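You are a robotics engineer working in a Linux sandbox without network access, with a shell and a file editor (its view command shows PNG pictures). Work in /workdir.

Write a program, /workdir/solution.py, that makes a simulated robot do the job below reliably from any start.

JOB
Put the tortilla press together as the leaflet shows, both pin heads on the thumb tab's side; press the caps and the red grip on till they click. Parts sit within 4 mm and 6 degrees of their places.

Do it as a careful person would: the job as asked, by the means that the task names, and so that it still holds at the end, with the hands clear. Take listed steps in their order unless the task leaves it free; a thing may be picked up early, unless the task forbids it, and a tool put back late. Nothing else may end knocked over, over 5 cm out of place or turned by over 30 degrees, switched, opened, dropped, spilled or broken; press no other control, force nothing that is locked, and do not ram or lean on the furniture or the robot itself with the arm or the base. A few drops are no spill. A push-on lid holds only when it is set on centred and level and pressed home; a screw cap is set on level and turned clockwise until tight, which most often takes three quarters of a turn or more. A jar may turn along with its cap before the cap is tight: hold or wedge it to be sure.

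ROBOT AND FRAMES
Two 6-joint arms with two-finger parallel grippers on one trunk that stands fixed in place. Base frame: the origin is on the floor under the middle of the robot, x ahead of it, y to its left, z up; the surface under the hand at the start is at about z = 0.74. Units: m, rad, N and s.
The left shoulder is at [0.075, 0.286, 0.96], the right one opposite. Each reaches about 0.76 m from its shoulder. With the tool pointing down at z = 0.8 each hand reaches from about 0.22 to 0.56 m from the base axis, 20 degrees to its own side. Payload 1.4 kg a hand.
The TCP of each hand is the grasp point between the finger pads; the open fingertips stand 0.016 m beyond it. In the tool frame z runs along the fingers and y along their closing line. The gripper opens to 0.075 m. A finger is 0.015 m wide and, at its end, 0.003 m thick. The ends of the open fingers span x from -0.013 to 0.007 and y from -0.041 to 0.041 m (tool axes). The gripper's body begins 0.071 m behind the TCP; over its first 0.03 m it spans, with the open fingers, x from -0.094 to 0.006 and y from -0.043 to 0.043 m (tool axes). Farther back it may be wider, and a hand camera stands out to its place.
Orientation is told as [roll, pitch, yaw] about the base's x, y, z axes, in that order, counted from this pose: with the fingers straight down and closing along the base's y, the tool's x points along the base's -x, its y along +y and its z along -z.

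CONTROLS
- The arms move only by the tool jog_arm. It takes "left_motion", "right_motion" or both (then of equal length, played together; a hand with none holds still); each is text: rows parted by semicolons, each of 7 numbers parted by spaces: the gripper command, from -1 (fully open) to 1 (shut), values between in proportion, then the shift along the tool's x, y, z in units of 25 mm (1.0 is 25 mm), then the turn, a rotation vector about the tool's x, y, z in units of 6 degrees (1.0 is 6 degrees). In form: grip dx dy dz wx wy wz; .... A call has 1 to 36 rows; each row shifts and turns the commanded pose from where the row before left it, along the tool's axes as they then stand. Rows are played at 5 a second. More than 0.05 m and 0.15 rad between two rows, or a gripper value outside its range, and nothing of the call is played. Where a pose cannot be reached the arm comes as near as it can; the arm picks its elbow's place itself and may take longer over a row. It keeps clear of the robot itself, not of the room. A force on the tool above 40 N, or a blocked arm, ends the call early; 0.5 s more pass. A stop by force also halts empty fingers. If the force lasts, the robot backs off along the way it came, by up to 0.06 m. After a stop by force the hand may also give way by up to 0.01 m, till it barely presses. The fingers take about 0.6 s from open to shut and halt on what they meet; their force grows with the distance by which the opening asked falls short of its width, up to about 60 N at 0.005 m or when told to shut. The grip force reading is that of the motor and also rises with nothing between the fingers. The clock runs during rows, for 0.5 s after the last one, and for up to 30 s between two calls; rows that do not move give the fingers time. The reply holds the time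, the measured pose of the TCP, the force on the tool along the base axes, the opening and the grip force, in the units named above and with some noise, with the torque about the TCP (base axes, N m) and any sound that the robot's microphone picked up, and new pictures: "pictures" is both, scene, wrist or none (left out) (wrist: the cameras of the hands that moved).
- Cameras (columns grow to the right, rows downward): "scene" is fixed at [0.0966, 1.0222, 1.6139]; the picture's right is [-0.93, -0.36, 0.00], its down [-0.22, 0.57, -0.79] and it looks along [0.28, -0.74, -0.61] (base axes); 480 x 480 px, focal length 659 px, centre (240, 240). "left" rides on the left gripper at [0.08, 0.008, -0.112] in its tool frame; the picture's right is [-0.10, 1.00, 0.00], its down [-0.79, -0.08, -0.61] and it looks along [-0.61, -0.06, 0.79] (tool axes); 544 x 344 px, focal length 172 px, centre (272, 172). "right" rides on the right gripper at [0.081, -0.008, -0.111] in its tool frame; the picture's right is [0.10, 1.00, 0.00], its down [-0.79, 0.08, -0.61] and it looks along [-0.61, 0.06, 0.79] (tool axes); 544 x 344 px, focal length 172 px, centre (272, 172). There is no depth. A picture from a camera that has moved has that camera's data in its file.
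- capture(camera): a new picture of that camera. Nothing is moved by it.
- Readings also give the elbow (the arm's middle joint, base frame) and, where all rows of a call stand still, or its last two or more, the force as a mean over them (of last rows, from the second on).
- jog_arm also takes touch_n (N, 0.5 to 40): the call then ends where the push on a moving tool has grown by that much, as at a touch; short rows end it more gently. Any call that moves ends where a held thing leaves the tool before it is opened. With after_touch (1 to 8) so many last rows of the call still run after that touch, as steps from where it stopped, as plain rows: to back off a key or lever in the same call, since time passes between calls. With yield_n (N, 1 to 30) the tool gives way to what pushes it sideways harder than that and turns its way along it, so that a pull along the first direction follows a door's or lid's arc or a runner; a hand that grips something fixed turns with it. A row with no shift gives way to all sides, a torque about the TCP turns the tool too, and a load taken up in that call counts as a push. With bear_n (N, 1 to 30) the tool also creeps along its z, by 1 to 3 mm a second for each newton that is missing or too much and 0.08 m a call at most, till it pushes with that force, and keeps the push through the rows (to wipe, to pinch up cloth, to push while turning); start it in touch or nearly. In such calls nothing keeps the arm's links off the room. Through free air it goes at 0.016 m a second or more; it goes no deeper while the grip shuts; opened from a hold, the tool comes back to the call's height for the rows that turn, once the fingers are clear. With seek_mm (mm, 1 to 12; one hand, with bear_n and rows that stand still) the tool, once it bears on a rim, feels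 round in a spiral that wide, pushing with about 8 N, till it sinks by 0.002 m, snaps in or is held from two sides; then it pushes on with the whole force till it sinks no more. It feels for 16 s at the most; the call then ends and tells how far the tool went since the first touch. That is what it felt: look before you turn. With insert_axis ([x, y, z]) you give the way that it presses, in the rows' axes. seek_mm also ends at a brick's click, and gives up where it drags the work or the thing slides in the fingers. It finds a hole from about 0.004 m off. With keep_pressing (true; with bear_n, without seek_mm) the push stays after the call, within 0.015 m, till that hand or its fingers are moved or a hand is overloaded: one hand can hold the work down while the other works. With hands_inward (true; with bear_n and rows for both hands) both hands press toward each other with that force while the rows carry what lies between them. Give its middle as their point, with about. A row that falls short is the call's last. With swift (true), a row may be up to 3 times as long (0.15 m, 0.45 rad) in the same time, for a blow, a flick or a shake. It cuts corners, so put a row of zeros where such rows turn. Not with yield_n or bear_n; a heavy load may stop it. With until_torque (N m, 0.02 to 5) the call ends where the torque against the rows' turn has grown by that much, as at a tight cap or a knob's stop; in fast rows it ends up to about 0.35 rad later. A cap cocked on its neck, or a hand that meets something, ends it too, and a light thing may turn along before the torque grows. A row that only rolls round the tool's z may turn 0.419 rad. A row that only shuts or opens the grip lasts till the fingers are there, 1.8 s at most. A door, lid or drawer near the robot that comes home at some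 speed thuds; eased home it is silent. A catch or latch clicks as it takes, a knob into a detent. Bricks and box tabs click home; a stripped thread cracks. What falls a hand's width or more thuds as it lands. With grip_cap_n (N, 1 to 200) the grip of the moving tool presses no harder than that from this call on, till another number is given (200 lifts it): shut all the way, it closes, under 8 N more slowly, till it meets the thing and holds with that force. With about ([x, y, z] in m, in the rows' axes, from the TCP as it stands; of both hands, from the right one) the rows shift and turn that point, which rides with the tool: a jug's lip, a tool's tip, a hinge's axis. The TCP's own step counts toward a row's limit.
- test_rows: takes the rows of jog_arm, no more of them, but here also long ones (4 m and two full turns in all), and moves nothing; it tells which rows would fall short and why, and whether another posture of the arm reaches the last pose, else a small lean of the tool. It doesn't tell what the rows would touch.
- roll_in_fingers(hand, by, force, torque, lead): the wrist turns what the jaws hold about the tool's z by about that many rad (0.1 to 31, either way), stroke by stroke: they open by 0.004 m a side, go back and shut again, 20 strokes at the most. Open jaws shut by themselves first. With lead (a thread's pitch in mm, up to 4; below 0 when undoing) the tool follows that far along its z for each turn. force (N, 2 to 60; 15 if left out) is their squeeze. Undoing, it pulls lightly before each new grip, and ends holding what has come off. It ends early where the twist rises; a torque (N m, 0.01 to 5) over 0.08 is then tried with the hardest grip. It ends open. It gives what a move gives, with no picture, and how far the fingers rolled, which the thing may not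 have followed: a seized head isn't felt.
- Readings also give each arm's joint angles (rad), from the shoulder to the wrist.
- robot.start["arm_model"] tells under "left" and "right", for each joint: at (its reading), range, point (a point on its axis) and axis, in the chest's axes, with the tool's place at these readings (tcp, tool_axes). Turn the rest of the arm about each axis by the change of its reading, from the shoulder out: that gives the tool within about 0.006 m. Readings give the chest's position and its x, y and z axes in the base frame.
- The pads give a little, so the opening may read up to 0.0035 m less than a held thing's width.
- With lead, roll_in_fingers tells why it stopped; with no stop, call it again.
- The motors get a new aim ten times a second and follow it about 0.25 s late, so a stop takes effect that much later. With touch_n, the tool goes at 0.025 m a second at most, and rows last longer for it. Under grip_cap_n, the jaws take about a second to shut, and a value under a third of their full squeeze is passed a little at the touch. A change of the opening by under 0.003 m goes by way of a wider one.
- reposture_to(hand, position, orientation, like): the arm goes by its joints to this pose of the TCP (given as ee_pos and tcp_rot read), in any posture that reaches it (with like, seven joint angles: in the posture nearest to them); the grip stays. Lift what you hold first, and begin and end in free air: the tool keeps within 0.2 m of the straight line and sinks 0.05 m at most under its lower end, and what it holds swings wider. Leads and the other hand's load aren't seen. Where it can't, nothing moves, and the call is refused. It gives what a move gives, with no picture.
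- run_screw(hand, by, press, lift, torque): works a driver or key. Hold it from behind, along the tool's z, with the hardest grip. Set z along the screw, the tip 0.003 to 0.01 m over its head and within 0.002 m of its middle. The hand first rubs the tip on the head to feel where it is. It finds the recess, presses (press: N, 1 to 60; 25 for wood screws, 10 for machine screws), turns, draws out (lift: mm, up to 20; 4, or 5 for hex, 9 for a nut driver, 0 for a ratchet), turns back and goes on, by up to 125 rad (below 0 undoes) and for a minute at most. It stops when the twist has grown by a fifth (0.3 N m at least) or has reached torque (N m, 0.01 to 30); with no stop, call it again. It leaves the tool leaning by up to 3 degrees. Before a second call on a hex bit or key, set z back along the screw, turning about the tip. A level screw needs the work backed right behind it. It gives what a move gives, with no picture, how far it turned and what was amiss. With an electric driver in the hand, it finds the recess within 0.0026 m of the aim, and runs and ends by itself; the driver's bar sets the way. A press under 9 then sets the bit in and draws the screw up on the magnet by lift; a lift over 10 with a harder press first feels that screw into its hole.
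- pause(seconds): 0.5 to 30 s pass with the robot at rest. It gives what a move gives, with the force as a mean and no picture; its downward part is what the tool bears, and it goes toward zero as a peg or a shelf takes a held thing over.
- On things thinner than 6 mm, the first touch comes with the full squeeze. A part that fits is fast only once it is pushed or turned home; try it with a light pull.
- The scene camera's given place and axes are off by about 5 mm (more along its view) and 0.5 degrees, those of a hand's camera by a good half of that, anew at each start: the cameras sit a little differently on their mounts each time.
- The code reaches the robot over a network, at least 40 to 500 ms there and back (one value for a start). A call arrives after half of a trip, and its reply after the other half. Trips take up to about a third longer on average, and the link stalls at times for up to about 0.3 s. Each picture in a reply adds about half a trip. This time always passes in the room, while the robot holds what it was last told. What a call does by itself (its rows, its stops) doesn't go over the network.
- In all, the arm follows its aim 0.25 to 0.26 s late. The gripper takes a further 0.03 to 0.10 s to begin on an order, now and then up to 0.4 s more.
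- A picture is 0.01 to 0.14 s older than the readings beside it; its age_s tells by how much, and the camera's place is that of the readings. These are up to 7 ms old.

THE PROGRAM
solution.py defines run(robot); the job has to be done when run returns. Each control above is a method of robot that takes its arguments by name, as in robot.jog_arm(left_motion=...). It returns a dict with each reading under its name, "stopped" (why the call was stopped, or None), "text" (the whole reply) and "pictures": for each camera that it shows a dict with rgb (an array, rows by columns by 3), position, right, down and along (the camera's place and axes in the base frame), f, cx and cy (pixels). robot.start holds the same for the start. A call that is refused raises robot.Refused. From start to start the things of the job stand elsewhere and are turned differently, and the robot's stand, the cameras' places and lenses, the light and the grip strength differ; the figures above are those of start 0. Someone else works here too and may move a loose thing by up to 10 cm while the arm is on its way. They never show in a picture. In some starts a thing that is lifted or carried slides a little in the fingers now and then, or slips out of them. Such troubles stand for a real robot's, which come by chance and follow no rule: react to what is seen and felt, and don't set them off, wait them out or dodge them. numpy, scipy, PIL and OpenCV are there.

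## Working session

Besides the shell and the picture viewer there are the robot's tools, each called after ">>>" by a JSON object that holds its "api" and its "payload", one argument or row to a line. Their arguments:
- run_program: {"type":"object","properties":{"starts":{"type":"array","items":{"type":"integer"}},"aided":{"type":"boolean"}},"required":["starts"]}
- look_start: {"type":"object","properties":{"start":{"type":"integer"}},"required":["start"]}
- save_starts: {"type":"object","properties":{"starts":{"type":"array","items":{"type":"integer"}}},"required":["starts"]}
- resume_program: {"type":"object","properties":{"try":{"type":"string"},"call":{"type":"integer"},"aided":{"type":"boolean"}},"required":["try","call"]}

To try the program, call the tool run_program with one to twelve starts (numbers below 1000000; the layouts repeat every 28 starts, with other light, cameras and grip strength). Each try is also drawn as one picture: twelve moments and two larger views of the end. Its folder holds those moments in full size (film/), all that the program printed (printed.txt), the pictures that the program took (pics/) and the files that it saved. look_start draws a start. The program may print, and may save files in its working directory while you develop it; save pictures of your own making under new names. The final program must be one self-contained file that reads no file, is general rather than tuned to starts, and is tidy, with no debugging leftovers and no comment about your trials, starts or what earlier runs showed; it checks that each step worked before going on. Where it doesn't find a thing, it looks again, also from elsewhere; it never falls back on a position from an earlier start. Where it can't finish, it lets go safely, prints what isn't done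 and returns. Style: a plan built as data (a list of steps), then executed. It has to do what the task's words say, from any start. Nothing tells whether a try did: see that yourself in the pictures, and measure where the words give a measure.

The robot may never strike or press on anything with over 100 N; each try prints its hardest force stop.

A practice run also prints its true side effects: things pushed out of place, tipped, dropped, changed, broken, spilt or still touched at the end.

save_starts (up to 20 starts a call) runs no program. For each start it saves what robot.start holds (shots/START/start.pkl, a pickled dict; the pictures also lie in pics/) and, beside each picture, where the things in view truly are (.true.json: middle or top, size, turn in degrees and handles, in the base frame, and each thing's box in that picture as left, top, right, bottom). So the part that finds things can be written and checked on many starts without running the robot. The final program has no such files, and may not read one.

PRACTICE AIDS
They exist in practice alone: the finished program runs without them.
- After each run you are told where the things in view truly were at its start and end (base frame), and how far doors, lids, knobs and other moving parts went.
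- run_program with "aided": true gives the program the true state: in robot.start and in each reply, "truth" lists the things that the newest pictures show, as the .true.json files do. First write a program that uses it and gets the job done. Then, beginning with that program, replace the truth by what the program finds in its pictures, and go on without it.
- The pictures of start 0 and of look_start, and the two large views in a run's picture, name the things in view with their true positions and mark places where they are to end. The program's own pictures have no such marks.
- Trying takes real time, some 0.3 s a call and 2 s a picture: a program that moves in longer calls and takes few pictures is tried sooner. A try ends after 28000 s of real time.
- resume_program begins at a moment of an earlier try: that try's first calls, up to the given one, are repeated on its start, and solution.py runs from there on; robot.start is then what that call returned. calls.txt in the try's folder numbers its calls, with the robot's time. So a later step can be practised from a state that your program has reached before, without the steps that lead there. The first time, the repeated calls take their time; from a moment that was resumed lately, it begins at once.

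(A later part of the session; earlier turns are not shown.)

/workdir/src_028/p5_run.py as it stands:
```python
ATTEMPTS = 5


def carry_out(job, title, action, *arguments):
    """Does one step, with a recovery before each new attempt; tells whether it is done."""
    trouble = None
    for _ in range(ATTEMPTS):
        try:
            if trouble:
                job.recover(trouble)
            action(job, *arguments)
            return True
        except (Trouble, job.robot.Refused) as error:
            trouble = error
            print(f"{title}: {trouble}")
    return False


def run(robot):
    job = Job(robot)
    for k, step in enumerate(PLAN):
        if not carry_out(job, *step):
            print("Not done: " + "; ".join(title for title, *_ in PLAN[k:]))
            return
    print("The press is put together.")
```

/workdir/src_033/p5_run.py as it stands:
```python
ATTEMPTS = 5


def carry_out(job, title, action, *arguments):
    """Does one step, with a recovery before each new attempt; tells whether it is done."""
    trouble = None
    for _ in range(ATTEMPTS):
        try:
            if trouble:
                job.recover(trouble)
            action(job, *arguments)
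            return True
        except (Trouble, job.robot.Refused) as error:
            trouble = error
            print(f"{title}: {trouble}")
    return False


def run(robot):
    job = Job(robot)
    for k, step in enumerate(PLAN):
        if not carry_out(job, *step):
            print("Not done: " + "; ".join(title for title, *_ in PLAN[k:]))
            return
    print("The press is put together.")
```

```bash
cd /workdir && ls && wc -l src/*.py && cat src/p5_run.py
```

```text
dev
pics
runs
shots
solution.py
src
src_028
src_033
src_old1
start0
  275 src/p1_shapes.py
  463 src/p2_vision.py
  315 src/p3_arm.py
  556 src/p4_job.py
   43 src/p5_run.py
 1652 total


Step = namedtuple("Step", "name title action parts")
PLAN = [
    Step("survey", "find the parts", Job.survey, []),
    Step("base", "draw the base within reach", Job.draw_base, ["base"]),
    Step("lid", "lay the lid into the low fork", Job.seat, ["lid"]),
    Step("far pin", "push the far pin through from the thumb tab's side", Job.fit_pin, ["far pin", "lid"]),
    Step("far cap", "press the far cap on", Job.fit_cap, ["far cap", "far pin"]),
    Step("lever", "lay the lever into the tall fork", Job.seat, ["lever"]),
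    Step("near pin", "push the near pin through from the thumb tab's side", Job.fit_pin, ["near pin", "lever"]),
    Step("near cap", "press the near cap on", Job.fit_cap, ["near cap", "near pin"]),
    Step("grip", "press the red grip on", Job.fit_grip, ["grip"]),
    Step("clear", "take the hands clear", Job.clear_hands, []),
]
ATTEMPTS = 7


def steps_left(job):
    return [step for step in PLAN if step.name not in job.done]


def run(robot):
    job, step, trouble, failures = Job(robot), PLAN[0], None, Counter()
    while steps_left(job) and failures[step.name] < ATTEMPTS:
        try:
            if trouble:
                job.recover(trouble, start_anew=failures[step.name] % 3 == 0)
            step, trouble = steps_left(job)[0], None
            step.action(job, *step.parts)
            job.done.add(step.name)
        except (Trouble, robot.Refused) as error:
            trouble = error
            failures[step.name] += 1
            print(f"{step.title}: {trouble}")
    if not steps_left(job):
        print("The press is put together.")
        return
    print("Not done: " + "; ".join(step.title for step in steps_left(job)))
    try:
        job.give_up(trouble)
    except (Trouble, robot.Refused) as error:
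        print(f"The hands are not clear: {error}")
```

```bash
cd /workdir && cat src/p4_job.py | head -420
```

```text
# ---------------------------------------------------------------- the press

THINGS = {"base": "base", "lid": "lid", "lever": "lever", "far pin": "pin", "near pin": "pin",
          "far cap": "cap", "near cap": "cap", "grip": "grip"}

# Heights (mm over the table) of each kind of part on its board.
HEIGHTS = {"base": 0, "lid": 15.5, "lever": 27, "pin": 16.7, "cap": 17, "grip": 19}

# Where each part ends, in the base's frame.
PLACES = {"lid": mm(0.3, 0, 20.1), "lever": mm(PIVOT[0], 0, PIVOT[1]),
          "grip": mm(PIVOT[0] + 140.2, 0, PIVOT[1] - 1.2) @ degrees(z=-90) @ degrees(y=20)}
for end, (hole_x, hole_z) in (("far", HINGE), ("near", PIVOT)):
    PLACES[end + " pin"], PLACES[end + " cap"] = mm(hole_x, -EAR_OUT - 12, hole_z), mm(hole_x, EAR_OUT + 2.3, hole_z)

# How a small part goes on: the sense along its y, its leading point, and how far (mm) before its place it meets.
Way = namedtuple("Way", "sense point depth")
WAYS = {"pin": Way(1, (0, 87 * MM, 0), 75), "cap": Way(-1, (0, 0, 0), 9), "grip": Way(-1, (0, 0, 0), 54.2)}

# A knuckle: the middle of its underside and its hole (in the part's frame), how deep it lies in the fork, at
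# which x it comes down (the lid's has to clear a stop), and from where the right hand watches.
Knuckle = namedtuple("Knuckle", "foot hole depth x view")
KNUCKLES = {"lid": Knuckle(mm(97, 0, 0), mm(97.2, 0, 9.9), 24.6, -3, tool_at(140, -140, 80, 0, -20, 0)),
            "lever": Knuckle(mm(0, 0, -11), mm(), 25.8, 0, tool_at(85, -121, 72, 15, 0, 32))}

Misfit = namedtuple("Misfit", "x y z roll pitch yaw")  # mm and degrees

# From where the left hand watches a part that the right hand puts on.
VIEWS = {"far pin": tool_at(72, 68, 85, 2, -50, 0), "near pin": tool_at(50, -53, 101, 0, -55, -90),
         "grip": tool_at(140, 90, 85, 0, -45, -90)}

# A grasp: the hand, its poses on the level part and the angles by which it may lean round a round part (the
# first in reach are taken), the opening before and with the part (mm), and the part's weight (N).
Grasp = namedtuple("Grasp", "hand poses leans opening width weight")
GRASPS = {
    "base": Grasp("left", [tool_at(-97, 0, 64, 0, pitch, 0) for pitch in (-15, -30)], [0], 75, 61.5, 0),
    "base's lever": Grasp("left", [tool_at(-32, 0, 66, 0, pitch, 0) for pitch in (-12, -25)], [0], 36, 15, 0),
    "lid": Grasp("left", [tool_at(8, 0, 27, 0, pitch, 0) for pitch in (-15, -20, -25)], [0], 36, 15.5, 5.5),
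    "lever": Grasp("left", [tool_at(65, 0, 9.5, 0, pitch, 0) for pitch in (-12, -18)], [0], 36, 15, 1.7),
    "pin": Grasp("right", [tool_at(0, 27, 0, 0, -25, 90) @ mm(z=-10)], [0, 8, 16], 26, 7, 0),
    "cap": Grasp("right", [tool_at(0, 7.5, 0, 0, pitch, 0) @ mm(z=-10) for pitch in (-20, -28)], [0], 32, 15, 0),
    "cap's sides": Grasp("left", [tool_at(0, 18.5, 12, 0, -33, -90)], [0], 36, 17, 0),
    "grip": Grasp("right", [tool_at(0, 10, 0, 0, -20, 90) @ mm(z=-11)], [10, 15, 20, 25, 30], 40, 21, 0),
}

FINGERTIPS = np.array([0, 0, 16 * MM])
ON_PIN_HEAD = tool_at(0, -17, 6, 0, -42, 90)
HAND_OVER = mm(22, 45, 36.4)  # between two ribs of the lid, where a cap cannot roll away
WORK_X, WORK_Y = 0.345, 0.055  # with the base here, and no farther to a side, both hands reach every hole
PARKED = {hand: tool_at(300, 430 * SIDE[hand], 930, 0, -15, 0) for hand in HANDS}
LOOKOUTS = [(460, 220), (440, 60), (300, 150), (420, 380), (290, 350)]  # x, and y to the hand's side

ON_TABLE = spread_of(4, 4, 0.2, 0.05, 0.05, 2)
ON_BOARD = spread_of(3, 3, 0.4, 0.2, 0.2, 4)
ON_LID = spread_of(3, 3, 0.3, 0.1, 0, 4)
ANYHOW = spread_of(3, 3, 5, 3, 3, 4)
IN_FINGERS = spread_of(1.5, 0, 1.5, 0, 2.5, 0)  # in the tool's axes
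ACROSS_FINGERS = spread_of(0, 0.5, 0, 0.25, 0, 0.25)
IN_FORK = spread_of(1.5, 0.8, 0.5, 0.4, 0.4, 1.2)
ON_AXIS = spread_of(0.3, 1.5, 0.3, 0.4, 0, 0.4)


def other(hand):
    return HANDS[hand == "left"]


def short_of(name, way):
    """A small part's pose in the base's frame, so many mm before its place."""
    return PLACES[name] @ mm(y=-WAYS[THINGS[name]].sense * way)


class Job(Rig):
    """The steps of the job. Each one begins from whatever state an earlier attempt has left."""

    def __init__(self, robot):
        super().__init__(robot, THINGS)
        self.done, self.berth = set(), 0
        self.ways_out, self.last_places, self.taken_from = {}, {}, {}

    # ---- what is known

    def on_base(self, T):
        return self.world.pose("base") @ T

    def holder(self, name):
        return next((hand for hand, hold in self.held.items() if hold.name == name), None)

    def is_on_base(self, name):
        return self.world.frames[name].known and self.world.frames[name].parent == "base"

    def carrying(self, name, T):
        """The pose of the hand that holds a part at a pose in the base's frame."""
        return self.on_base(T) @ inv(self.world.pose(name, self.holder(name)))

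    def way_left(self, name):
        """How many mm a small part still has to go."""
        return -WAYS[THINGS[name]].sense * (inv(PLACES[name]) @ self.world.pose(name, "base"))[1, 3] / MM

    def misfit(self, name):
        """How a knuckle's hole lies off its place in the fork."""
        hole = KNUCKLES[name].hole
        return Misfit(*twist_of(inv(PLACES[name] @ hole) @ self.world.pose(name, "base") @ hole) / np.repeat([MM, DEG], 3))

    # ---- finding

    def forget(self, name):
        frame = self.world.frames[name]
        self.last_places[name] = self.world.pose(name), frame.freedom, "base" if frame.parent == "base" else None
        frame.known = False

    def picture_from_above(self, hand):
        picture = self.picture(hand)
        if self.arms[hand].gap > 0.07:
            self.calibrate(picture)
        self.world.fit([picture], THINGS)
        return picture

    def search(self, picture, name):
        """Looks for a part where it was last, then on the boards and the table, then on the base."""
        world, kind, last = self.world, THINGS[name], self.last_places.get(name)
        if last and world.confirm(picture, name, *last):
            return
        span = 84 if kind in ("cap", "grip") else 180
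        yaws = np.arange(-span, span + 1, 6) * DEG + (heading(last[0]) if last else 0)
        for rise in [0] if kind == "base" else [-4, 16]:
            if not world.knows(name):
                world.find(picture, name, TABLE + (HEIGHTS[kind] + rise) * MM, yaws, ON_TABLE if kind == "base" else ANYHOW)

    def locate(self, name):
        """Looks for a part whose place is not known, from one lookout after the other."""
        near = self.last_places[name][0] if name in self.last_places else mm(520, 200 * SIDE[GRASPS[THINGS[name]].hand])
        near = apply(near, self.world.frames[name].shape.middle) / MM
        lookouts = [(hand, tool_at(x, y * SIDE[hand], 960, 0, -10, 0)) for x, y in LOOKOUTS for hand in HANDS]
        lookouts += [(hand, tool_at(max(290, near[0] - 30), near[1] + y, 915, 0, -10, 0)) for y in (50, -50) for hand in HANDS
                     if SIDE[hand] * (near[1] + y) > -50]
        lookouts.sort(key=lambda item: norm(item[1][:2, 3] - near[:2] * MM + [0.03, 0]) + (item[0] in self.held))
        for hand, lookout in lookouts:
            if not self.world.knows(name) and self.joints_for(hand, lookout) is not None:
                self.park(other(hand))
                self.travel(hand, lookout)
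                self.search(self.picture_from_above(hand), name)
        if not self.world.knows(name):
            raise Trouble(f"the {name} is not to be found")

    def survey(self):
        """Finds the parts as they are laid out. The pin that lies nearer goes first, as it is in the way."""
        world, (x, y) = self.world, LOOKOUTS[0]
        for hand in sorted(HANDS, key=lambda hand: -SIDE[hand] * world.pose(hand)[1, 3]):
            self.reposture(hand, tool_at(x, y * SIDE[hand], 960, 0, -10, 0))
        for hand in HANDS:
            picture = self.picture_from_above(hand)
            for name, kind in THINGS.items():
                if not world.knows(name) and (name == "base" or GRASPS[kind].hand == hand):
                    world.find(picture, name, TABLE + HEIGHTS[kind] * MM, np.arange(-30, 31, 6) * DEG,
                               ON_TABLE if kind == "base" else ON_BOARD)
        if world.knows("near pin") and world.middle("near pin")[0] < world.middle("far pin")[0]:
            world.frames["near pin"], world.frames["far pin"] = world.frames["far pin"], world.frames["near pin"]

    # ---- taking and leaving

    def park(self, hand):
        if self.miss(hand, PARKED[hand]) > 60:
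            self.travel(hand, PARKED[hand])
            if hand not in self.held:
                self.reposture(hand, PARKED[hand])

    def watch_from(self, hand, view, *names):
        """Brings a hand that has nothing else to do to where its camera sees the work on the base."""
        self.open_to(hand, 0)
        self.travel(hand, self.on_base(mm(y=SIDE[hand] * self.berth) @ view))
        self.look([hand], "base", *names)

    def grasp(self, name, grasp):
        """Shuts the fingers on a part where it lies."""
        hand, world = grasp.hand, self.world
        self.locate(name)
        for lean, hold in ((degrees(y=-angle), T) for T in grasp.poses for angle in grasp.leans):
            if all(self.joints_for(hand, mm(10, 0, z) @ world.pose(name) @ lean @ hold) is not None for z in (0, 70)):
                break
        else:
            raise Trouble(f"the {name} is out of reach")

        def target(height):
            return lambda: mm(z=height) @ world.pose(name) @ lean @ hold

        def look():
            self.look([hand], name)

        self.travel(hand, target(70)())
        self.open_to(hand, grasp.opening)
        world.loosen(name, world.frames[name].freedom)
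        look()
        self.steer(hand, target(35 if name == "base" else 24), look, 3.5, rounds=2)
        if self.steer(hand, target(0), look, 3 if name == "base" else 1.7, step=6, rounds=2) > 4.5:
            raise Trouble(f"the fingers do not get round the {name}")
        before = world.pose(hand)
        self.open_to(hand, 0)
        if abs(self.arms[hand].gap / MM - grasp.width) > 3.5:
            self.open_to(hand, grasp.opening)
            raise Trouble(f"the {name} is not between the fingers")
        if not self.is_on_base(name):
            self.taken_from[name] = world.pose(name) @ lean
        # The flat fingers centre the part and turn it into their plane; within that plane it stays as it lay.
        in_hand = twist(twist_of(inv(before) @ target(0)()) * [1, 0, 1, 0, 1, 0]) @ inv(hold)
        at_pads = adjoint(inv(in_hand) @ mm(z=10))
        at_pads[4] *= THINGS[name] not in WAYS
        world.put(name, world.pose(hand) @ in_hand, at_pads @ IN_FINGERS, hand)
        world.loosen(name, at_pads @ ACROSS_FINGERS)
        self.held[hand] = Hold(name, self.arms[hand].gap, in_hand)
        self.relax(hand)

    def bear(self, hand, weight):
        """Lets a relaxed hand take up so much (N) of the weight of what it holds."""
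        arm = self.arms[hand]
        arm.weight, arm.weight_point = weight, apply(inv(self.world.pose(hand)), self.world.middle(self.held[hand].name))
        self.lean(hand, weight * UP, arm.weight_point)

    def pick(self, name, grasp):
        """Takes a part up, unless it is in that hand already."""
        hand, world = grasp.hand, self.world
        if self.holder(name) == hand:
            return
        self.grasp(name, grasp)
        if grasp.weight:
            self.bear(hand, grasp.weight)
        self.glide(hand, mm(z=60) @ world.pose(hand), step=8)
        world.loosen(name, 0.6 * world.frames[name].freedom)
        self.look([hand], name)

    def release(self, name, T, spread, parent=None):
        """Lets go of a part, which is taken to lie at this pose from then on."""
        hand = self.holder(name)
        self.relax(hand)
        gap = self.held.pop(hand).gap
        self.world.put(name, T, spread, parent)
        self.open_to(hand, min(75, max(34, gap / MM + 19)))

    def put_back(self, hand):
        """Lays what a hand holds down where it was taken from; the base stays where it stands."""
        world, name = self.world, self.held[hand].name
        if name == "base":
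            T = world.pose(name)
            self.release(name, shift(z=TABLE - T[2, 3]) @ levelled(T), ON_TABLE)
            world.loosen(name, 1.5 * ON_TABLE)
            world.loosen(hand, World.HAND_SPREAD)
        else:
            self.park(other(hand))
            goal = self.taken_from[name] @ inv(world.pose(name, hand))
            self.travel(hand, mm(z=30) @ goal)
            self.glide(hand, mm(z=-2) @ goal, step=4)
            self.trim(hand, mm(z=-2) @ goal, 3, nudges=3)
            self.release(name, levelled(self.taken_from[name]), ANYHOW)
        self.withdraw(hand)

    def withdraw(self, hand):
        """Takes a hand back along the way that it came in, and up."""
        if hand in self.ways_out:
            out = shift(*self.ways_out.pop(hand)) @ self.world.pose(hand)
            for push in (2, 7):
                if self.miss(hand, out) > 10:
                    self.glide(hand, out, step=6, push=push)
        self.glide(hand, self.above(hand, self.world.pose(hand)))

    def bring(self, name, T, look, tolerance, point=(0, 0, 0), **options):
        """Steers a held part to a pose in the base's frame, minding this point of it most."""
        hand = self.holder(name)
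        return self.steer(hand, lambda: self.carrying(name, T), look, tolerance,
                          apply(self.world.pose(name, hand), point), **options)

    def feed_part(self, name, end, enough, hands):
        """Lines a held small part up before its hole or shaft, and slides it on till `end` mm are left."""
        hand, way, world = self.holder(name), WAYS[THINGS[name]], self.world

        def look():
            self.look(hands, name, "base")

        def look_in_touch():
            world.loosen(name, 0.15 * world.frames[name].freedom)
            world.loosen("base", 0.1 * ON_TABLE)
            look()

        world.loosen(name, 0.6 * world.frames[name].freedom)
        look()
        self.bring(name, short_of(name, way.depth + 11), look, 1.8, way.point, step=6, rounds=2)
        self.ways_out[hand] = (self.on_base(short_of(name, way.depth + 18)) - self.on_base(short_of(name, end)))[:3, 3]
        point = apply(world.pose(name, hand), way.point)
        self.feed(hand, lambda left: self.carrying(name, short_of(name, left)), point, way.depth, end, look_in_touch)
        if self.way_left(name) > enough:
            raise Stuck(name, self.way_left(name))

    def press_on(self, name, hands, against=None):
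        """Slides a cap or the grip on and presses ever harder till it clicks; the other hand may press back as hard.

        Where no click is heard, a light pull tells whether the part is fast.
        """
        hand, clicks = self.holder(name), self.clicks
        axis = self.on_base(PLACES[name])[:3, 1] * WAYS[THINGS[name]].sense
        self.feed_part(name, 2.5, 6 if against else 10, hands)
        for _ in range(11):
            if self.clicks > clicks or self.way_left(name) < -8:
                break
            if against:
                self.lean(against, -1.5 * axis, FINGERTIPS)
            self.lean(hand, 1.5 * axis, self.world.pose(name, hand)[:3, 3])
        self.relax(*HANDS if against else [hand])
        if self.clicks == clicks:
            self.glide(hand, shift(*-0.01 * axis) @ self.world.pose(hand), step=3, push=2)
            self.world.loosen("base", ON_TABLE)
            self.look(hands, name, "base")
            if self.way_left(name) > 1.5:
                raise Trouble(f"the {name} does not click")
        self.release(name, self.on_base(PLACES[name]), ON_AXIS, "base")

    def check_place(self, name, hands):
        self.look(hands, name, "base")
        if self.way_left(name) > 3:
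            raise Stuck(name, self.way_left(name))

    # ---- the steps

    def draw_base(self, name):
        """Slides the base to where both hands reach all of it, but not right up to a board."""
        world = self.world
        self.locate(name)
        start = world.pose(name)
        goal = shift(WORK_X, np.clip(np.clip(0, start[1, 3] - 0.04, start[1, 3] + 0.04), -WORK_Y, WORK_Y), TABLE)
        if norm(twist_of(inv(goal) @ start) * [1, 0.3, 0, 0, 0, 0.15]) < 0.03:
            return
        if "left" in self.held:
            self.put_back("left")
        self.park("right")
        self.grasp(name, GRASPS["base's lever" if self.is_on_base("near pin") else name])
        self.look(["left"], name)
        for _ in range(4):
            self.glide("left", goal @ inv(world.pose(name, "left")), step=10, push=10)
            if self.miss("left", goal @ inv(world.pose(name, "left")), world.pose(name, "left")[:3, 3]) < 10:
                break
        self.put_back("left")
        self.look(["left"], name)
        if norm(twist_of(inv(goal) @ world.pose(name)) * [1, 0.3, 0, 0, 0, 0.15]) > 0.035:
            raise Trouble("the base has not come along")

    def enter_fork(self, name):
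        """Brings the knuckle of the lid or the lever down between the cheeks of its fork."""
        knuckle, world = KNUCKLES[name], self.world

        def place(y, z, roll=0):
            return PLACES[name] @ knuckle.foot @ mm(knuckle.x, y, knuckle.depth + z) @ degrees(x=roll) @ inv(knuckle.foot)

        def look():
            self.look(HANDS, name, "base")

        self.travel("left", self.carrying(name, place(0, 40)))
        world.loosen(name, 0.6 * world.frames[name].freedom)
        look()
        # The knuckle has under a millimetre to spare: rolled, one corner enters first and slides to the fork's cheek.
        self.bring(name, place(-5, 12, -10), look, 1.7, knuckle.hole[:3, 3], step=6)
        for y, z, roll in ((-5, -2.6, -10), (2, -3.6, -10), (1, -13, 0)):
            self.glide("left", self.carrying(name, place(y, z, roll)), step=3)
            look()
        if self.misfit(name).z > knuckle.depth - 6:
            raise Trouble(f"the {name}'s knuckle rests on the fork")

    def line_up(self, name):
        """Lowers a knuckle in its fork till the part rests, and slides it till the holes are in line."""
        knuckle, world = KNUCKLES[name], self.world

        def look():
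            world.catch_up()
            world.assume((adjoint(inv(knuckle.hole)) @ world.relative_sway(name, "base"))[1], self.misfit(name).y * MM, 0.6 * MM)
            self.look(HANDS, name, "base")
            return self.misfit(name)

        def place(x, y, z, roll=0.0, pitch=0.0):
            return self.carrying(name, PLACES[name] @ knuckle.hole @ mm(x, y, z) @ degrees(roll, pitch) @ inv(knuckle.hole))

        off, point = self.misfit(name), apply(world.pose(name, "left"), knuckle.hole[:3, 3])
        for _ in range(3):
            if off.z < 3:
                break
            if off.x > knuckle.x + 2:
                self.trim("left", place(knuckle.x, 0, max(off.z, 9)), 1.2, point)
            self.glide("left", place(knuckle.x, 0, -3), step=2.5)
            off = look()
        self.relax("left")
        self.bear("left", 0.7 * GRASPS[name].weight)
        for k in range(8):
            off = look()
            if off.z > 3 or abs(off.x) < 0.6 + 0.05 * k and abs(off.yaw) < 0.5 + 0.05 * k:
                break
            self.trim("left", place(0, off.y, off.z, off.roll, off.pitch), 0.4, point, nudges=3)

    def seat(self, name):
        """Lays the lid or the lever down with its knuckle in its fork and the holes in line."""
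        knuckle, world, grasp = KNUCKLES[name], self.world, GRASPS[name]
        if self.is_on_base(name) and self.misfit(name).z < 3 and abs(self.misfit(name).y) < 4:
            self.grasp(name, grasp)
        else:
            self.pick(name, grasp)
        self.watch_from("right", knuckle.view)
        if norm(self.misfit(name)[:3]) > 12:
            self.enter_fork(name)
        self.line_up(name)
        self.release(name, world.pose(name), IN_FORK, "base")
        self.withdraw("left")
        self.look(HANDS, name, "base")
        off = self.misfit(name)
        if abs(off.x) > 1.3 or abs(off.z) > 2.5 or abs(off.yaw) > 1.2:
            raise Trouble(f"the {name}'s hole is not in line with the fork's")

    def push_pin(self, pin, in_sight):
        """Pushes a pin home with the right hand's fingertips, which stay on its head."""
        world = self.world

        def line(way):
            return self.on_base(short_of(pin, way)) @ ON_PIN_HEAD

        def look():
            self.look(HANDS, *[pin] * in_sight, "base")
```

```bash
cd /workdir && sed -n 420,560p src/p4_job.py
```

```text
            self.look(HANDS, *[pin] * in_sight, "base")

        def look_in_touch():
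            ahead = (inv(line(0)) @ world.pose("right"))[:3, 3] @ ON_PIN_HEAD[1, :3] / MM
            world.put(pin, self.on_base(short_of(pin, max(0, min(self.way_left(pin), -ahead)))), ON_AXIS, "base")
            world.loosen("base", 0.2 * ON_TABLE)
            look()

        self.ways_out["right"] = -0.02 * self.on_base(PLACES[pin])[:3, 1]
        self.steer("right", lambda: line(self.way_left(pin) + 6), look, 1.6, FINGERTIPS, rounds=2)
        self.feed("right", line, FINGERTIPS, np.inf, -0.5, look_in_touch)
        if self.way_left(pin) > 2.5:
            raise Stuck(pin, self.way_left(pin))

    def face_pin(self, pin):
        """Brings the right hand's nearly shut fingers behind a pin's head."""
        self.open_to("right", 4)
        self.travel("right", mm(z=30) @ self.on_base(short_of(pin, self.way_left(pin) + 25)) @ ON_PIN_HEAD)
        self.world.loosen(pin, ON_AXIS)
        self.look(["right"], pin, "base")
        self.glide("right", self.on_base(short_of(pin, self.way_left(pin) + 10)) @ ON_PIN_HEAD, step=8)
        self.look(["right"], "base")

    def fit_pin(self, pin, hinged):
        """Slides a pin half way in by its shaft, then pushes it home by its head."""
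        if not self.is_on_base(pin):
            self.pick(pin, GRASPS["pin"])
        self.watch_from("left", VIEWS[pin], hinged)
        if self.holder(pin):
            self.travel("right", self.carrying(pin, mm(z=20) @ short_of(pin, 92)))
            try:
                self.feed_part(pin, 37, 54, HANDS)
            except Stuck as stuck:
                if stuck.way < WAYS["pin"].depth - 5:  # through the fork's cheek, but not into the knuckle
                    self.done.discard(hinged)
                raise
            self.release(pin, self.on_base(short_of(pin, self.way_left(pin))), ON_AXIS, "base")
            self.ways_out.pop("right")
            self.glide("right", self.on_base(short_of(pin, self.way_left(pin) + 14)) @ ON_PIN_HEAD, step=8)
            self.look(HANDS, pin, "base")
            self.open_to("right", 4)
        else:
            self.face_pin(pin)
        self.push_pin(pin, in_sight=True)
        self.relax("right")
        self.withdraw("right")

    def hand_over(self, cap):
        """The right hand lays a cap on the lid, where the left hand reaches it."""
        def look():
            self.look(["right"], cap, "base")

        def place(z):
            return mm(z=z) @ HAND_OVER @ degrees(x=5)

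        self.park("left")
        self.pick(cap, GRASPS["cap"])
        self.travel("right", self.carrying(cap, place(50)))
        look()
        self.bring(cap, place(12), look, 2.5, rounds=2)
        self.bring(cap, place(-0.5), look, 3, step=3, rounds=1)
        T = self.world.pose(cap, "base")
        self.release(cap, self.on_base(levelled(shift(z=HAND_OVER[2, 3] - T[2, 3]) @ T)), ON_LID)
        self.withdraw("right")
        look()

    def fit_cap(self, cap, pin):
        """The left hand presses a cap on while the right hand backs the pin's head."""
        if not self.is_on_base(cap):
            self.locate(cap)
            if self.holder(cap) != "left":
                if self.holder(cap) or norm(self.world.pose(cap, "base")[:2, 3] - HAND_OVER[:2, 3]) > 0.04:
                    self.hand_over(cap)
                self.park("right")
                self.pick(cap, GRASPS["cap's sides"])
            self.travel("left", self.carrying(cap, mm(z=20) @ short_of(cap, 38)))
            self.look(["left"], cap, "base")
            self.face_pin(pin)
            self.push_pin(pin, in_sight=False)
            self.lean("right", 2 * self.on_base(PLACES[pin])[:3, 1], FINGERTIPS)
            self.press_on(cap, ["left"], against="right")
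            for hand in HANDS:
                self.withdraw(hand)
            self.check_place(cap, ["left"])

    def fit_grip(self, grip):
        """Pushes the red grip on to the lever's round end."""
        if not self.is_on_base(grip):
            self.park("left")
            self.pick(grip, GRASPS[grip])
            self.watch_from("left", VIEWS[grip], "lever")
            self.travel("right", self.carrying(grip, mm(z=25) @ short_of(grip, 72)))
            self.press_on(grip, HANDS)
            self.ways_out.pop("right")
            self.withdraw("right")
            self.check_place(grip, HANDS)

    def clear_hands(self):
        for hand in HANDS:
            self.park(hand)

    # ---- when something went wrong

    def free_hands(self):
        """Brings both hands out into free air."""
        if self.holder("base"):
            self.put_back(self.holder("base"))
        self.relax(*self.ways_out)
        for hand in HANDS:
            self.withdraw(hand)
            if not self.arms[hand].aim_known:
                self.reposture(hand, self.world.pose(hand))

    def recover(self, trouble, start_anew):
        """Frees the hands, puts back what has to be taken anew, and looks for what was lost from sight."""
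        if isinstance(trouble, Slipped):
            del self.held[trouble.hand]
            self.forget(trouble.name)
            self.relax(trouble.hand)
        if isinstance(trouble, NotSeen) and not self.holder(trouble.name):
            self.forget(trouble.name)
        if isinstance(trouble, Crowded):
            hand, self.berth = other(trouble.hand), self.berth + 12
            self.glide(hand, mm(y=30 * SIDE[hand]) @ self.world.pose(hand))
        self.free_hands()
        for hand in list(self.held) if start_anew or isinstance(trouble, Askew) else []:
            self.put_back(hand)
        for name in THINGS:
            if name in self.done and not self.world.frames[name].known:
                self.locate(name)
                if not self.is_on_base(name):
                    self.done.discard(name)

    def give_up(self, trouble):
        self.done.clear()
        self.recover(trouble, start_anew=True)
        self.clear_hands()
```

```bash
cd /workdir && cat src/p3_arm.py
```

```text
# ---------------------------------------------------------------- arms

class Arm:
    """One arm: its kinematics, its newest readings and the joint angles that it was last told."""

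    JOINTS = [0, 1, 3, 4, 5, 6]
    BACKLASH = np.array([2.5, 0.8, 0, 0, 1, 1]) * 0.001  # how far each link may trail its motor
    PLAY = np.array([4.5, 20, 12, 9.5, 11, 9.5]) * 0.001 + BACKLASH  # how far it trails its aim, with friction
    STIFFNESS = np.array([80, 80, 80, 16, 11, 10.0])  # N m per rad

    def __init__(self, start, hand):
        model, chest = start["arm_model"][hand], np.array(start["chest position"])
        self.zero, limits, points, axes = (np.array(model[key])[self.JOINTS] for key in ("at", "range", "point", "axis"))
        self.hand, self.points, self.axes = hand, points + chest, axes / norm(axes)[:, None]
        self.low, self.high = limits[:, 0] + [0.1, 0.1, 0.35, 0.06, 0.1, 0.06], limits[:, 1] - 0.06
        self.tool = pose(model["tcp"] + chest, Rotation.from_matrix(np.transpose(model["tool_axes"])).as_matrix())
        self.motors, self.slack = self.zero, np.zeros(6)
        self.read(start)
        self.tool_in_camera = inv(Picture(hand, start["pictures"][hand]).given_pose) @ self.reading
        self.aim, self.aim_known, self.lead, self.grip = self.q.copy(), False, np.zeros(6), -1.0
        self.weight, self.weight_point = 0.0, np.zeros(3)

    def read(self, reply):
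        value = {key[len(self.hand) + 1:]: reply[key] for key in reply if key.startswith(self.hand + "_")}
        self.reading = shift(*value["ee_pos"]) @ tool_turn(*value["tcp_rot"])
        motors = np.array(value["joint angles"])[self.JOINTS]
        self.slack = (self.slack + self.motors - motors).clip(-self.BACKLASH, self.BACKLASH)
        self.motors, self.q, self.gap = motors, motors + self.slack, value["finger_gap"]

    def forward(self, q):
        """The tool's pose, and its twist (in its own axes) for a turn of each joint."""
        T, screws = np.eye(4), []
        for point, axis, R in zip(self.points, self.axes, turn(self.axes * (q - self.zero)[:, None])):
            direction = T[:3, :3] @ axis
            screws.append(np.r_[np.cross(apply(T, point), direction), direction])
            T = T @ pose(point - R @ point, R)
        T = T @ self.tool
        return T, adjoint(inv(T)) @ np.transpose(screws)

    def inverse(self, goal, q=None):
        """The joint angles for a pose, or None where it is out of reach."""
        q, weight = self.zero if q is None else q, np.array([1, 1, 1, 0.2, 0.2, 0.2])
        for _ in range(40):
            T, J = self.forward(q)
            error, J = twist_of(inv(T) @ goal) * weight, J * weight[:, None]
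            if norm(error) < 0.02 * MM:
                return q
            step = J.T @ np.linalg.solve(J @ J.T + 2e-5 * np.eye(6), error)
            q = np.clip(q + step * min(1, 0.4 / np.abs(step).max()), self.low, self.high)
        return None

    def give(self, force, point):
        """How far the aims must lead the joints for a force (in the room's axes) at a point of the tool."""
        T, J = self.forward(self.q)
        force = T[:3, :3].T @ force
        return J.T @ np.r_[force, np.cross(point, force)] / self.STIFFNESS

    def aims_along(self, path, push=0.0, share=1.0):
        """Aims that make the joints follow a path: where one turns back, its aim crosses the friction's play.

        They stay so near to the path that a hand that is held up presses with little more than `push` N.
        """
        aims, first, borne = [], self.lead, self.give(self.weight * UP, self.weight_point)
        room = 1.8 * self.PLAY + 0.006 + push * norm(self.forward(self.q)[1][:3].T) / self.STIFFNESS + 0.4 * np.abs(borne)
        for before, q in zip([self.q, *path], path):
            self.lead = (self.lead + (q - before) / 0.0008).clip(-1, 1)
            aims.append(q + (self.aim - self.q + share * (self.lead - first) * self.PLAY).clip(borne - room, borne + room))
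        return aims

    def in_short_steps(self, aims):
        """The aims, with more put between those that lie too far apart for one row."""
        short = []
        for a, b in zip([self.aim, *aims], aims):
            way = twist_of(inv(self.forward(a)[0]) @ self.forward(b)[0])
            count = int(max(norm(way[:3]) / 0.042, norm(way[3:]) / 0.13)) + 1
            short += [a + (b - a) * (k + 1) / count for k in range(count)]
        return short

    def rows(self, aims):
        poses = [self.forward(q)[0] for q in (self.aim, *aims)]
        steps = [twist_of(inv(a) @ b) / np.repeat([25 * MM, 6 * DEG], 3) for a, b in zip(poses, poses[1:])]
        return ";".join(" ".join("%.4f" % v for v in (self.grip, *step)) for step in steps)


# What a hand holds: the part, the fingers' gap, and the part's pose in the tool's frame when it was taken.
Hold = namedtuple("Hold", "name gap pose")


class Rig:
    """The robot and what it knows: moves to true poses, grips and looks."""

    SAFE_HEIGHT = TABLE + 0.14

    def __init__(self, robot, things):
        self.robot, self.world, self.clicks = robot, World(things), 0
        self.arms = {hand: Arm(robot.start, hand) for hand in HANDS}
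        self.held, self.mounts = {}, {hand: [] for hand in HANDS}
        self.take(robot.start)
        for hand in HANDS:
            self.calibrate(Picture(hand, robot.start["pictures"][hand]))

    def take(self, reply):
        for hand, arm in self.arms.items():
            arm.read(reply)
            self.moved(hand)
        self.listen(reply)
        return reply

    def listen(self, reply):
        self.clicks += any("heard" in line and ("snap" in line or "click" in line) for line in reply["text"].splitlines())

    def moved(self, hand):
        arm = self.arms[hand]
        joint_map = arm.forward(arm.q)[1]
        self.world.hand_moved(hand, arm.reading @ twist(joint_map @ arm.slack), joint_map, arm.gap)

    # ---- seeing

    def calibrate(self, picture):
        mount = true_mount(picture, self.arms[picture.camera].gap)
        if mount is not None:
            nominal = nominal_mount(picture.camera)
            self.mounts[picture.camera].append(twist_of(inv(nominal) @ mount))
            self.world.mount[picture.camera] = nominal @ twist(np.median(self.mounts[picture.camera], 0))

    def picture(self, hand):
        reply = self.robot.capture(camera=hand)
        self.listen(reply)
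        picture = Picture(hand, reply["pictures"][hand])
        self.arms[hand].reading = picture.given_pose @ self.arms[hand].tool_in_camera
        self.moved(hand)
        return picture

    def look(self, hands, *names):
        """Takes a picture with each of the hands; each of the things has to show in one of them."""
        for name, match in self.world.observe([self.picture(hand) for hand in hands], names).items():
            if match < max(World.GOOD_MATCH, self.world.frames[name].shape.sure - 0.1):
                raise NotSeen(name)
        for hand, hold in self.held.items():
            slide = twist_of(self.world.pose(hold.name, hand) @ inv(hold.pose))
            if norm(slide[:3]) > 10 * MM or norm(slide[3:]) > 15 * DEG:
                raise Askew(hold.name)

    # ---- moving

    def joints_for(self, hand, goal, q=None):
        """The joint angles at which the hand is expected to be truly at a pose, or None."""
        arm, world = self.arms[hand], self.world
        offsets = world.x[world.frames[hand + " joints"].slot]
        here = arm.forward(arm.q + offsets)[0]
        rest = twist_of(inv(here) @ world.pose(hand)) * fading(here, goal)
        q = arm.inverse(goal @ inv(twist(rest)), q if q is None else q + offsets)
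        return q if q is None else q - offsets

    def reach(self, hand, goal, q=None):
        q = self.joints_for(hand, goal, q)
        if q is None:
            raise Trouble(f"the {hand} hand does not reach there")
        return q

    def reposture(self, hand, goal):
        """A move by the joints through free air, after which the robot's aim is known exactly."""
        arm, q = self.arms[hand], self.reach(hand, goal)
        T = arm.forward(q)[0]
        orientation = Rotation.from_matrix((T @ inv(FINGERS_DOWN))[:3, :3]).as_euler("xyz")
        lead = ((q - arm.q) / 0.05).clip(-1, 1)
        self.take(self.robot.reposture_to(hand=hand, position=T[:3, 3].tolist(), orientation=orientation.tolist(),
                                          like=np.insert(q, 2, 0).tolist()))
        arm.aim, arm.lead, arm.aim_known = q, lead, True
        self.play(hand, [q] * 2)

    def play(self, hand, aims):
        """Sends aims to the robot as rows, and checks that they were played and that nothing was lost."""
        arm = self.arms[hand]
        aims = arm.in_short_steps(aims)
        for k in range(0, len(aims), 36):
            reply = self.take(self.robot.jog_arm(**{hand + "_motion": arm.rows(aims[k:k + 36])}, pictures="none"))
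            arm.aim, cut_short = aims[k:k + 36][-1], reply["stopped"] or "out of reach" in reply["text"]
            if cut_short:
                arm.aim, arm.lead = (arm.motors, np.zeros(6)) if reply["stopped"] else (arm.q + arm.lead * arm.PLAY, arm.lead)
                arm.aim_known = False
            for holder, hold in self.held.items():
                if self.arms[holder].gap < hold.gap - 4 * MM:
                    raise Slipped(holder, hold.name)
            if "meet the other arm" in reply["text"]:
                raise Crowded(hand)
            if cut_short:
                raise Trouble(f"the {hand} hand was held back on its way")

    def ease(self, hand, aim, shares=(0.5, 0.85, 1, 1)):
        start = self.arms[hand].aim
        self.play(hand, [start + (aim - start) * share for share in shares])

    def line(self, hand, start, goal, q, step):
        """Joint angles along a straight way between two true poses, beginning near q."""
        way, path = twist_of(inv(start) @ goal), []
        count = int(max(norm(way[:3]) / (step * MM), norm(way[3:]) / min(0.09, 6 * step * MM))) + 1
        for k in range(count):
            q = self.reach(hand, between(start, goal, (k + 1) / count), q)
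            path.append(q)
        return path

    def glide(self, hand, goal, step=12, push=0.0):
        """A straight move to a true pose, by `step` mm a row."""
        arm = self.arms[hand]
        path = self.line(hand, self.world.pose(hand), goal, arm.q, step)
        self.play(hand, arm.aims_along(path + path[-1:], push))

    def above(self, hand, T):
        """The pose over this one at the safe height, or as near to that as the hand reaches."""
        for rise in np.arange(self.SAFE_HEIGHT - T[2, 3], 0, -0.01):
            if self.joints_for(hand, shift(z=rise) @ T) is not None:
                return shift(z=rise) @ T
        return T

    def travel(self, hand, goal):
        """A long move: straight up, across by the joints, straight down."""
        arm, here, step = self.arms[hand], self.world.pose(hand), 18 if hand in self.held else 26
        first, last = self.above(hand, here), self.above(hand, goal)
        path, end = self.line(hand, here, first, arm.q, step), self.reach(hand, last)
        start = path[-1]
        floor = min(arm.forward(q)[0][2, 3] for q in (start, end))
        count = int(max(norm(last[:3, 3] - first[:3, 3]) / (step * MM), np.abs(end - start).max() / 0.09)) + 1
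        for k in range(1, count + 1):
            q = start + (end - start) * k / count
            T = arm.forward(q)[0]
            raised = arm.inverse(shift(z=max(0, floor - T[2, 3])) @ T, q)
            path.append(q if raised is None else raised)
        path += self.line(hand, last, goal, end, 15)
        self.play(hand, arm.aims_along(path + path[-1:]))

    def miss(self, hand, goal, point=(0, 0, 0)):
        """How far (mm) a point of the tool is from where it should be; a degree counts as 0.7 mm."""
        T = self.world.pose(hand)
        return norm(np.r_[apply(T, point) - apply(goal, point), 0.04 * turn_of(T[:3, :3] @ goal[:3, :3].T)]) / MM

    def trim(self, hand, goal, tolerance, point=(0, 0, 0), nudges=7):
        """Nudges the hand until it rests at a pose."""
        arm = self.arms[hand]
        for k in range(nudges):
            if self.miss(hand, goal, point) < tolerance * (1 + 0.1 * k):
                break
            before = arm.q
            self.ease(hand, arm.aims_along([before + 0.9 * (self.reach(hand, goal, before) - before)], share=0.7)[0])
            arm.lead = arm.lead * np.where(np.abs(arm.q - before) < 0.0015, 0.8, 1)

    def steer(self, hand, goal, look, tolerance, point=(0, 0, 0), step=8, rounds=3):
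        """Moves and looks in turn until the hand is seen at goal(); gives the miss that is left (mm)."""
        if self.miss(hand, goal()) > 6:
            self.glide(hand, goal(), step)
            look()
        for k in range(rounds):
            if self.miss(hand, goal(), point) < tolerance * (1 + 0.2 * k):
                break
            self.trim(hand, goal(), 0.8 * tolerance, point)
            look()
        return self.miss(hand, goal(), point)

    def feed(self, hand, line, point, mouth, end, look):
        """Pushes the hand along line(way) till `end` mm are left, or till it is stuck.

        Till `mouth` mm are left it steers, and feels round on a rim that it meets. From there on the bore
        leads the way: the hand only pushes, harder and with a wiggle where it sticks.
        """
        def way_now():
            a, b = apply(line(0), point), apply(line(1), point)
            return (apply(self.world.pose(hand), point) - a) @ (b - a) / MM ** 2

        arm, force, bias, stalls, was_inside = self.arms[hand], 0.0, np.zeros(6), 0, False
        for k in range(80):
            way, axis = way_now(), (line(0) - line(1))[:3, 3] / MM
            inside = way < mouth - 4
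            stalls, was_inside = stalls * (inside == was_inside), inside
            if way < end + 0.5 or stalls > (22 if not inside else 10 if way > end + 2.5 else 1):
                break
            if inside:
                step, bias, aside = min(8, way - end + 0.5), 0.4 * bias, np.eye(4)
                push = force * (axis + 0.5 * (stalls > 1) * turn(axis * 2.4 * stalls) @ UP)
            else:
                spot = max(0, stalls - 1) // 2
                step, push = 2.5, force * axis
                aside = shift(*turn(axis * 2.4 * spot) @ UP * np.sqrt(spot) * MM)
                bias += 0.6 * (k > 0) * (self.reach(hand, aside @ line(way), arm.q) - arm.q)
                bias = bias.clip(-arm.PLAY, arm.PLAY)
            q = self.reach(hand, aside @ line(way - step), arm.q)
            arm.lead = ((q - arm.q) / 0.002).clip(-1, 1)
            self.ease(hand, q + arm.lead * arm.PLAY + bias + arm.give(push, point), (0.3, 0.6, 0.85, 1, 1))
            if k % 2 or force > 3:
                look()
            if way - way_now() < 0.25 * step:
                stalls, force = stalls + 1, min(force + 1.2, 7) if inside else min(force + 0.5, 1.5)
            else:
                stalls, force = stalls * (not inside and way < mouth + 2), 0.7 * force
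        look()

    def lean(self, hand, force, point):
        """Makes the hand push harder by a force (in the room's axes) at a point of the tool."""
        arm = self.arms[hand]
        self.ease(hand, arm.aim + arm.give(force, point), (0.25, 0.5, 0.75, 1, 1))

    def relax(self, *hands):
        """Takes all push off hands where they stand; two that push against each other yield by turns."""
        for share in (1 / 3, 1 / 2, 1) if len(hands) > 1 else (1,):
            for hand in hands:
                arm = self.arms[hand]
                self.ease(hand, arm.aim + share * (arm.q - arm.aim), (0.2, 0.4, 0.6, 0.8, 1, 1))
                arm.lead, arm.weight = np.zeros(6), 0.0

    def open_to(self, hand, gap):
        """Sets the fingers' opening (mm); zero shuts them."""
        arm = self.arms[hand]
        arm.grip = 1 - 2 * gap / 75
        self.play(hand, [arm.aim] * 4)
```

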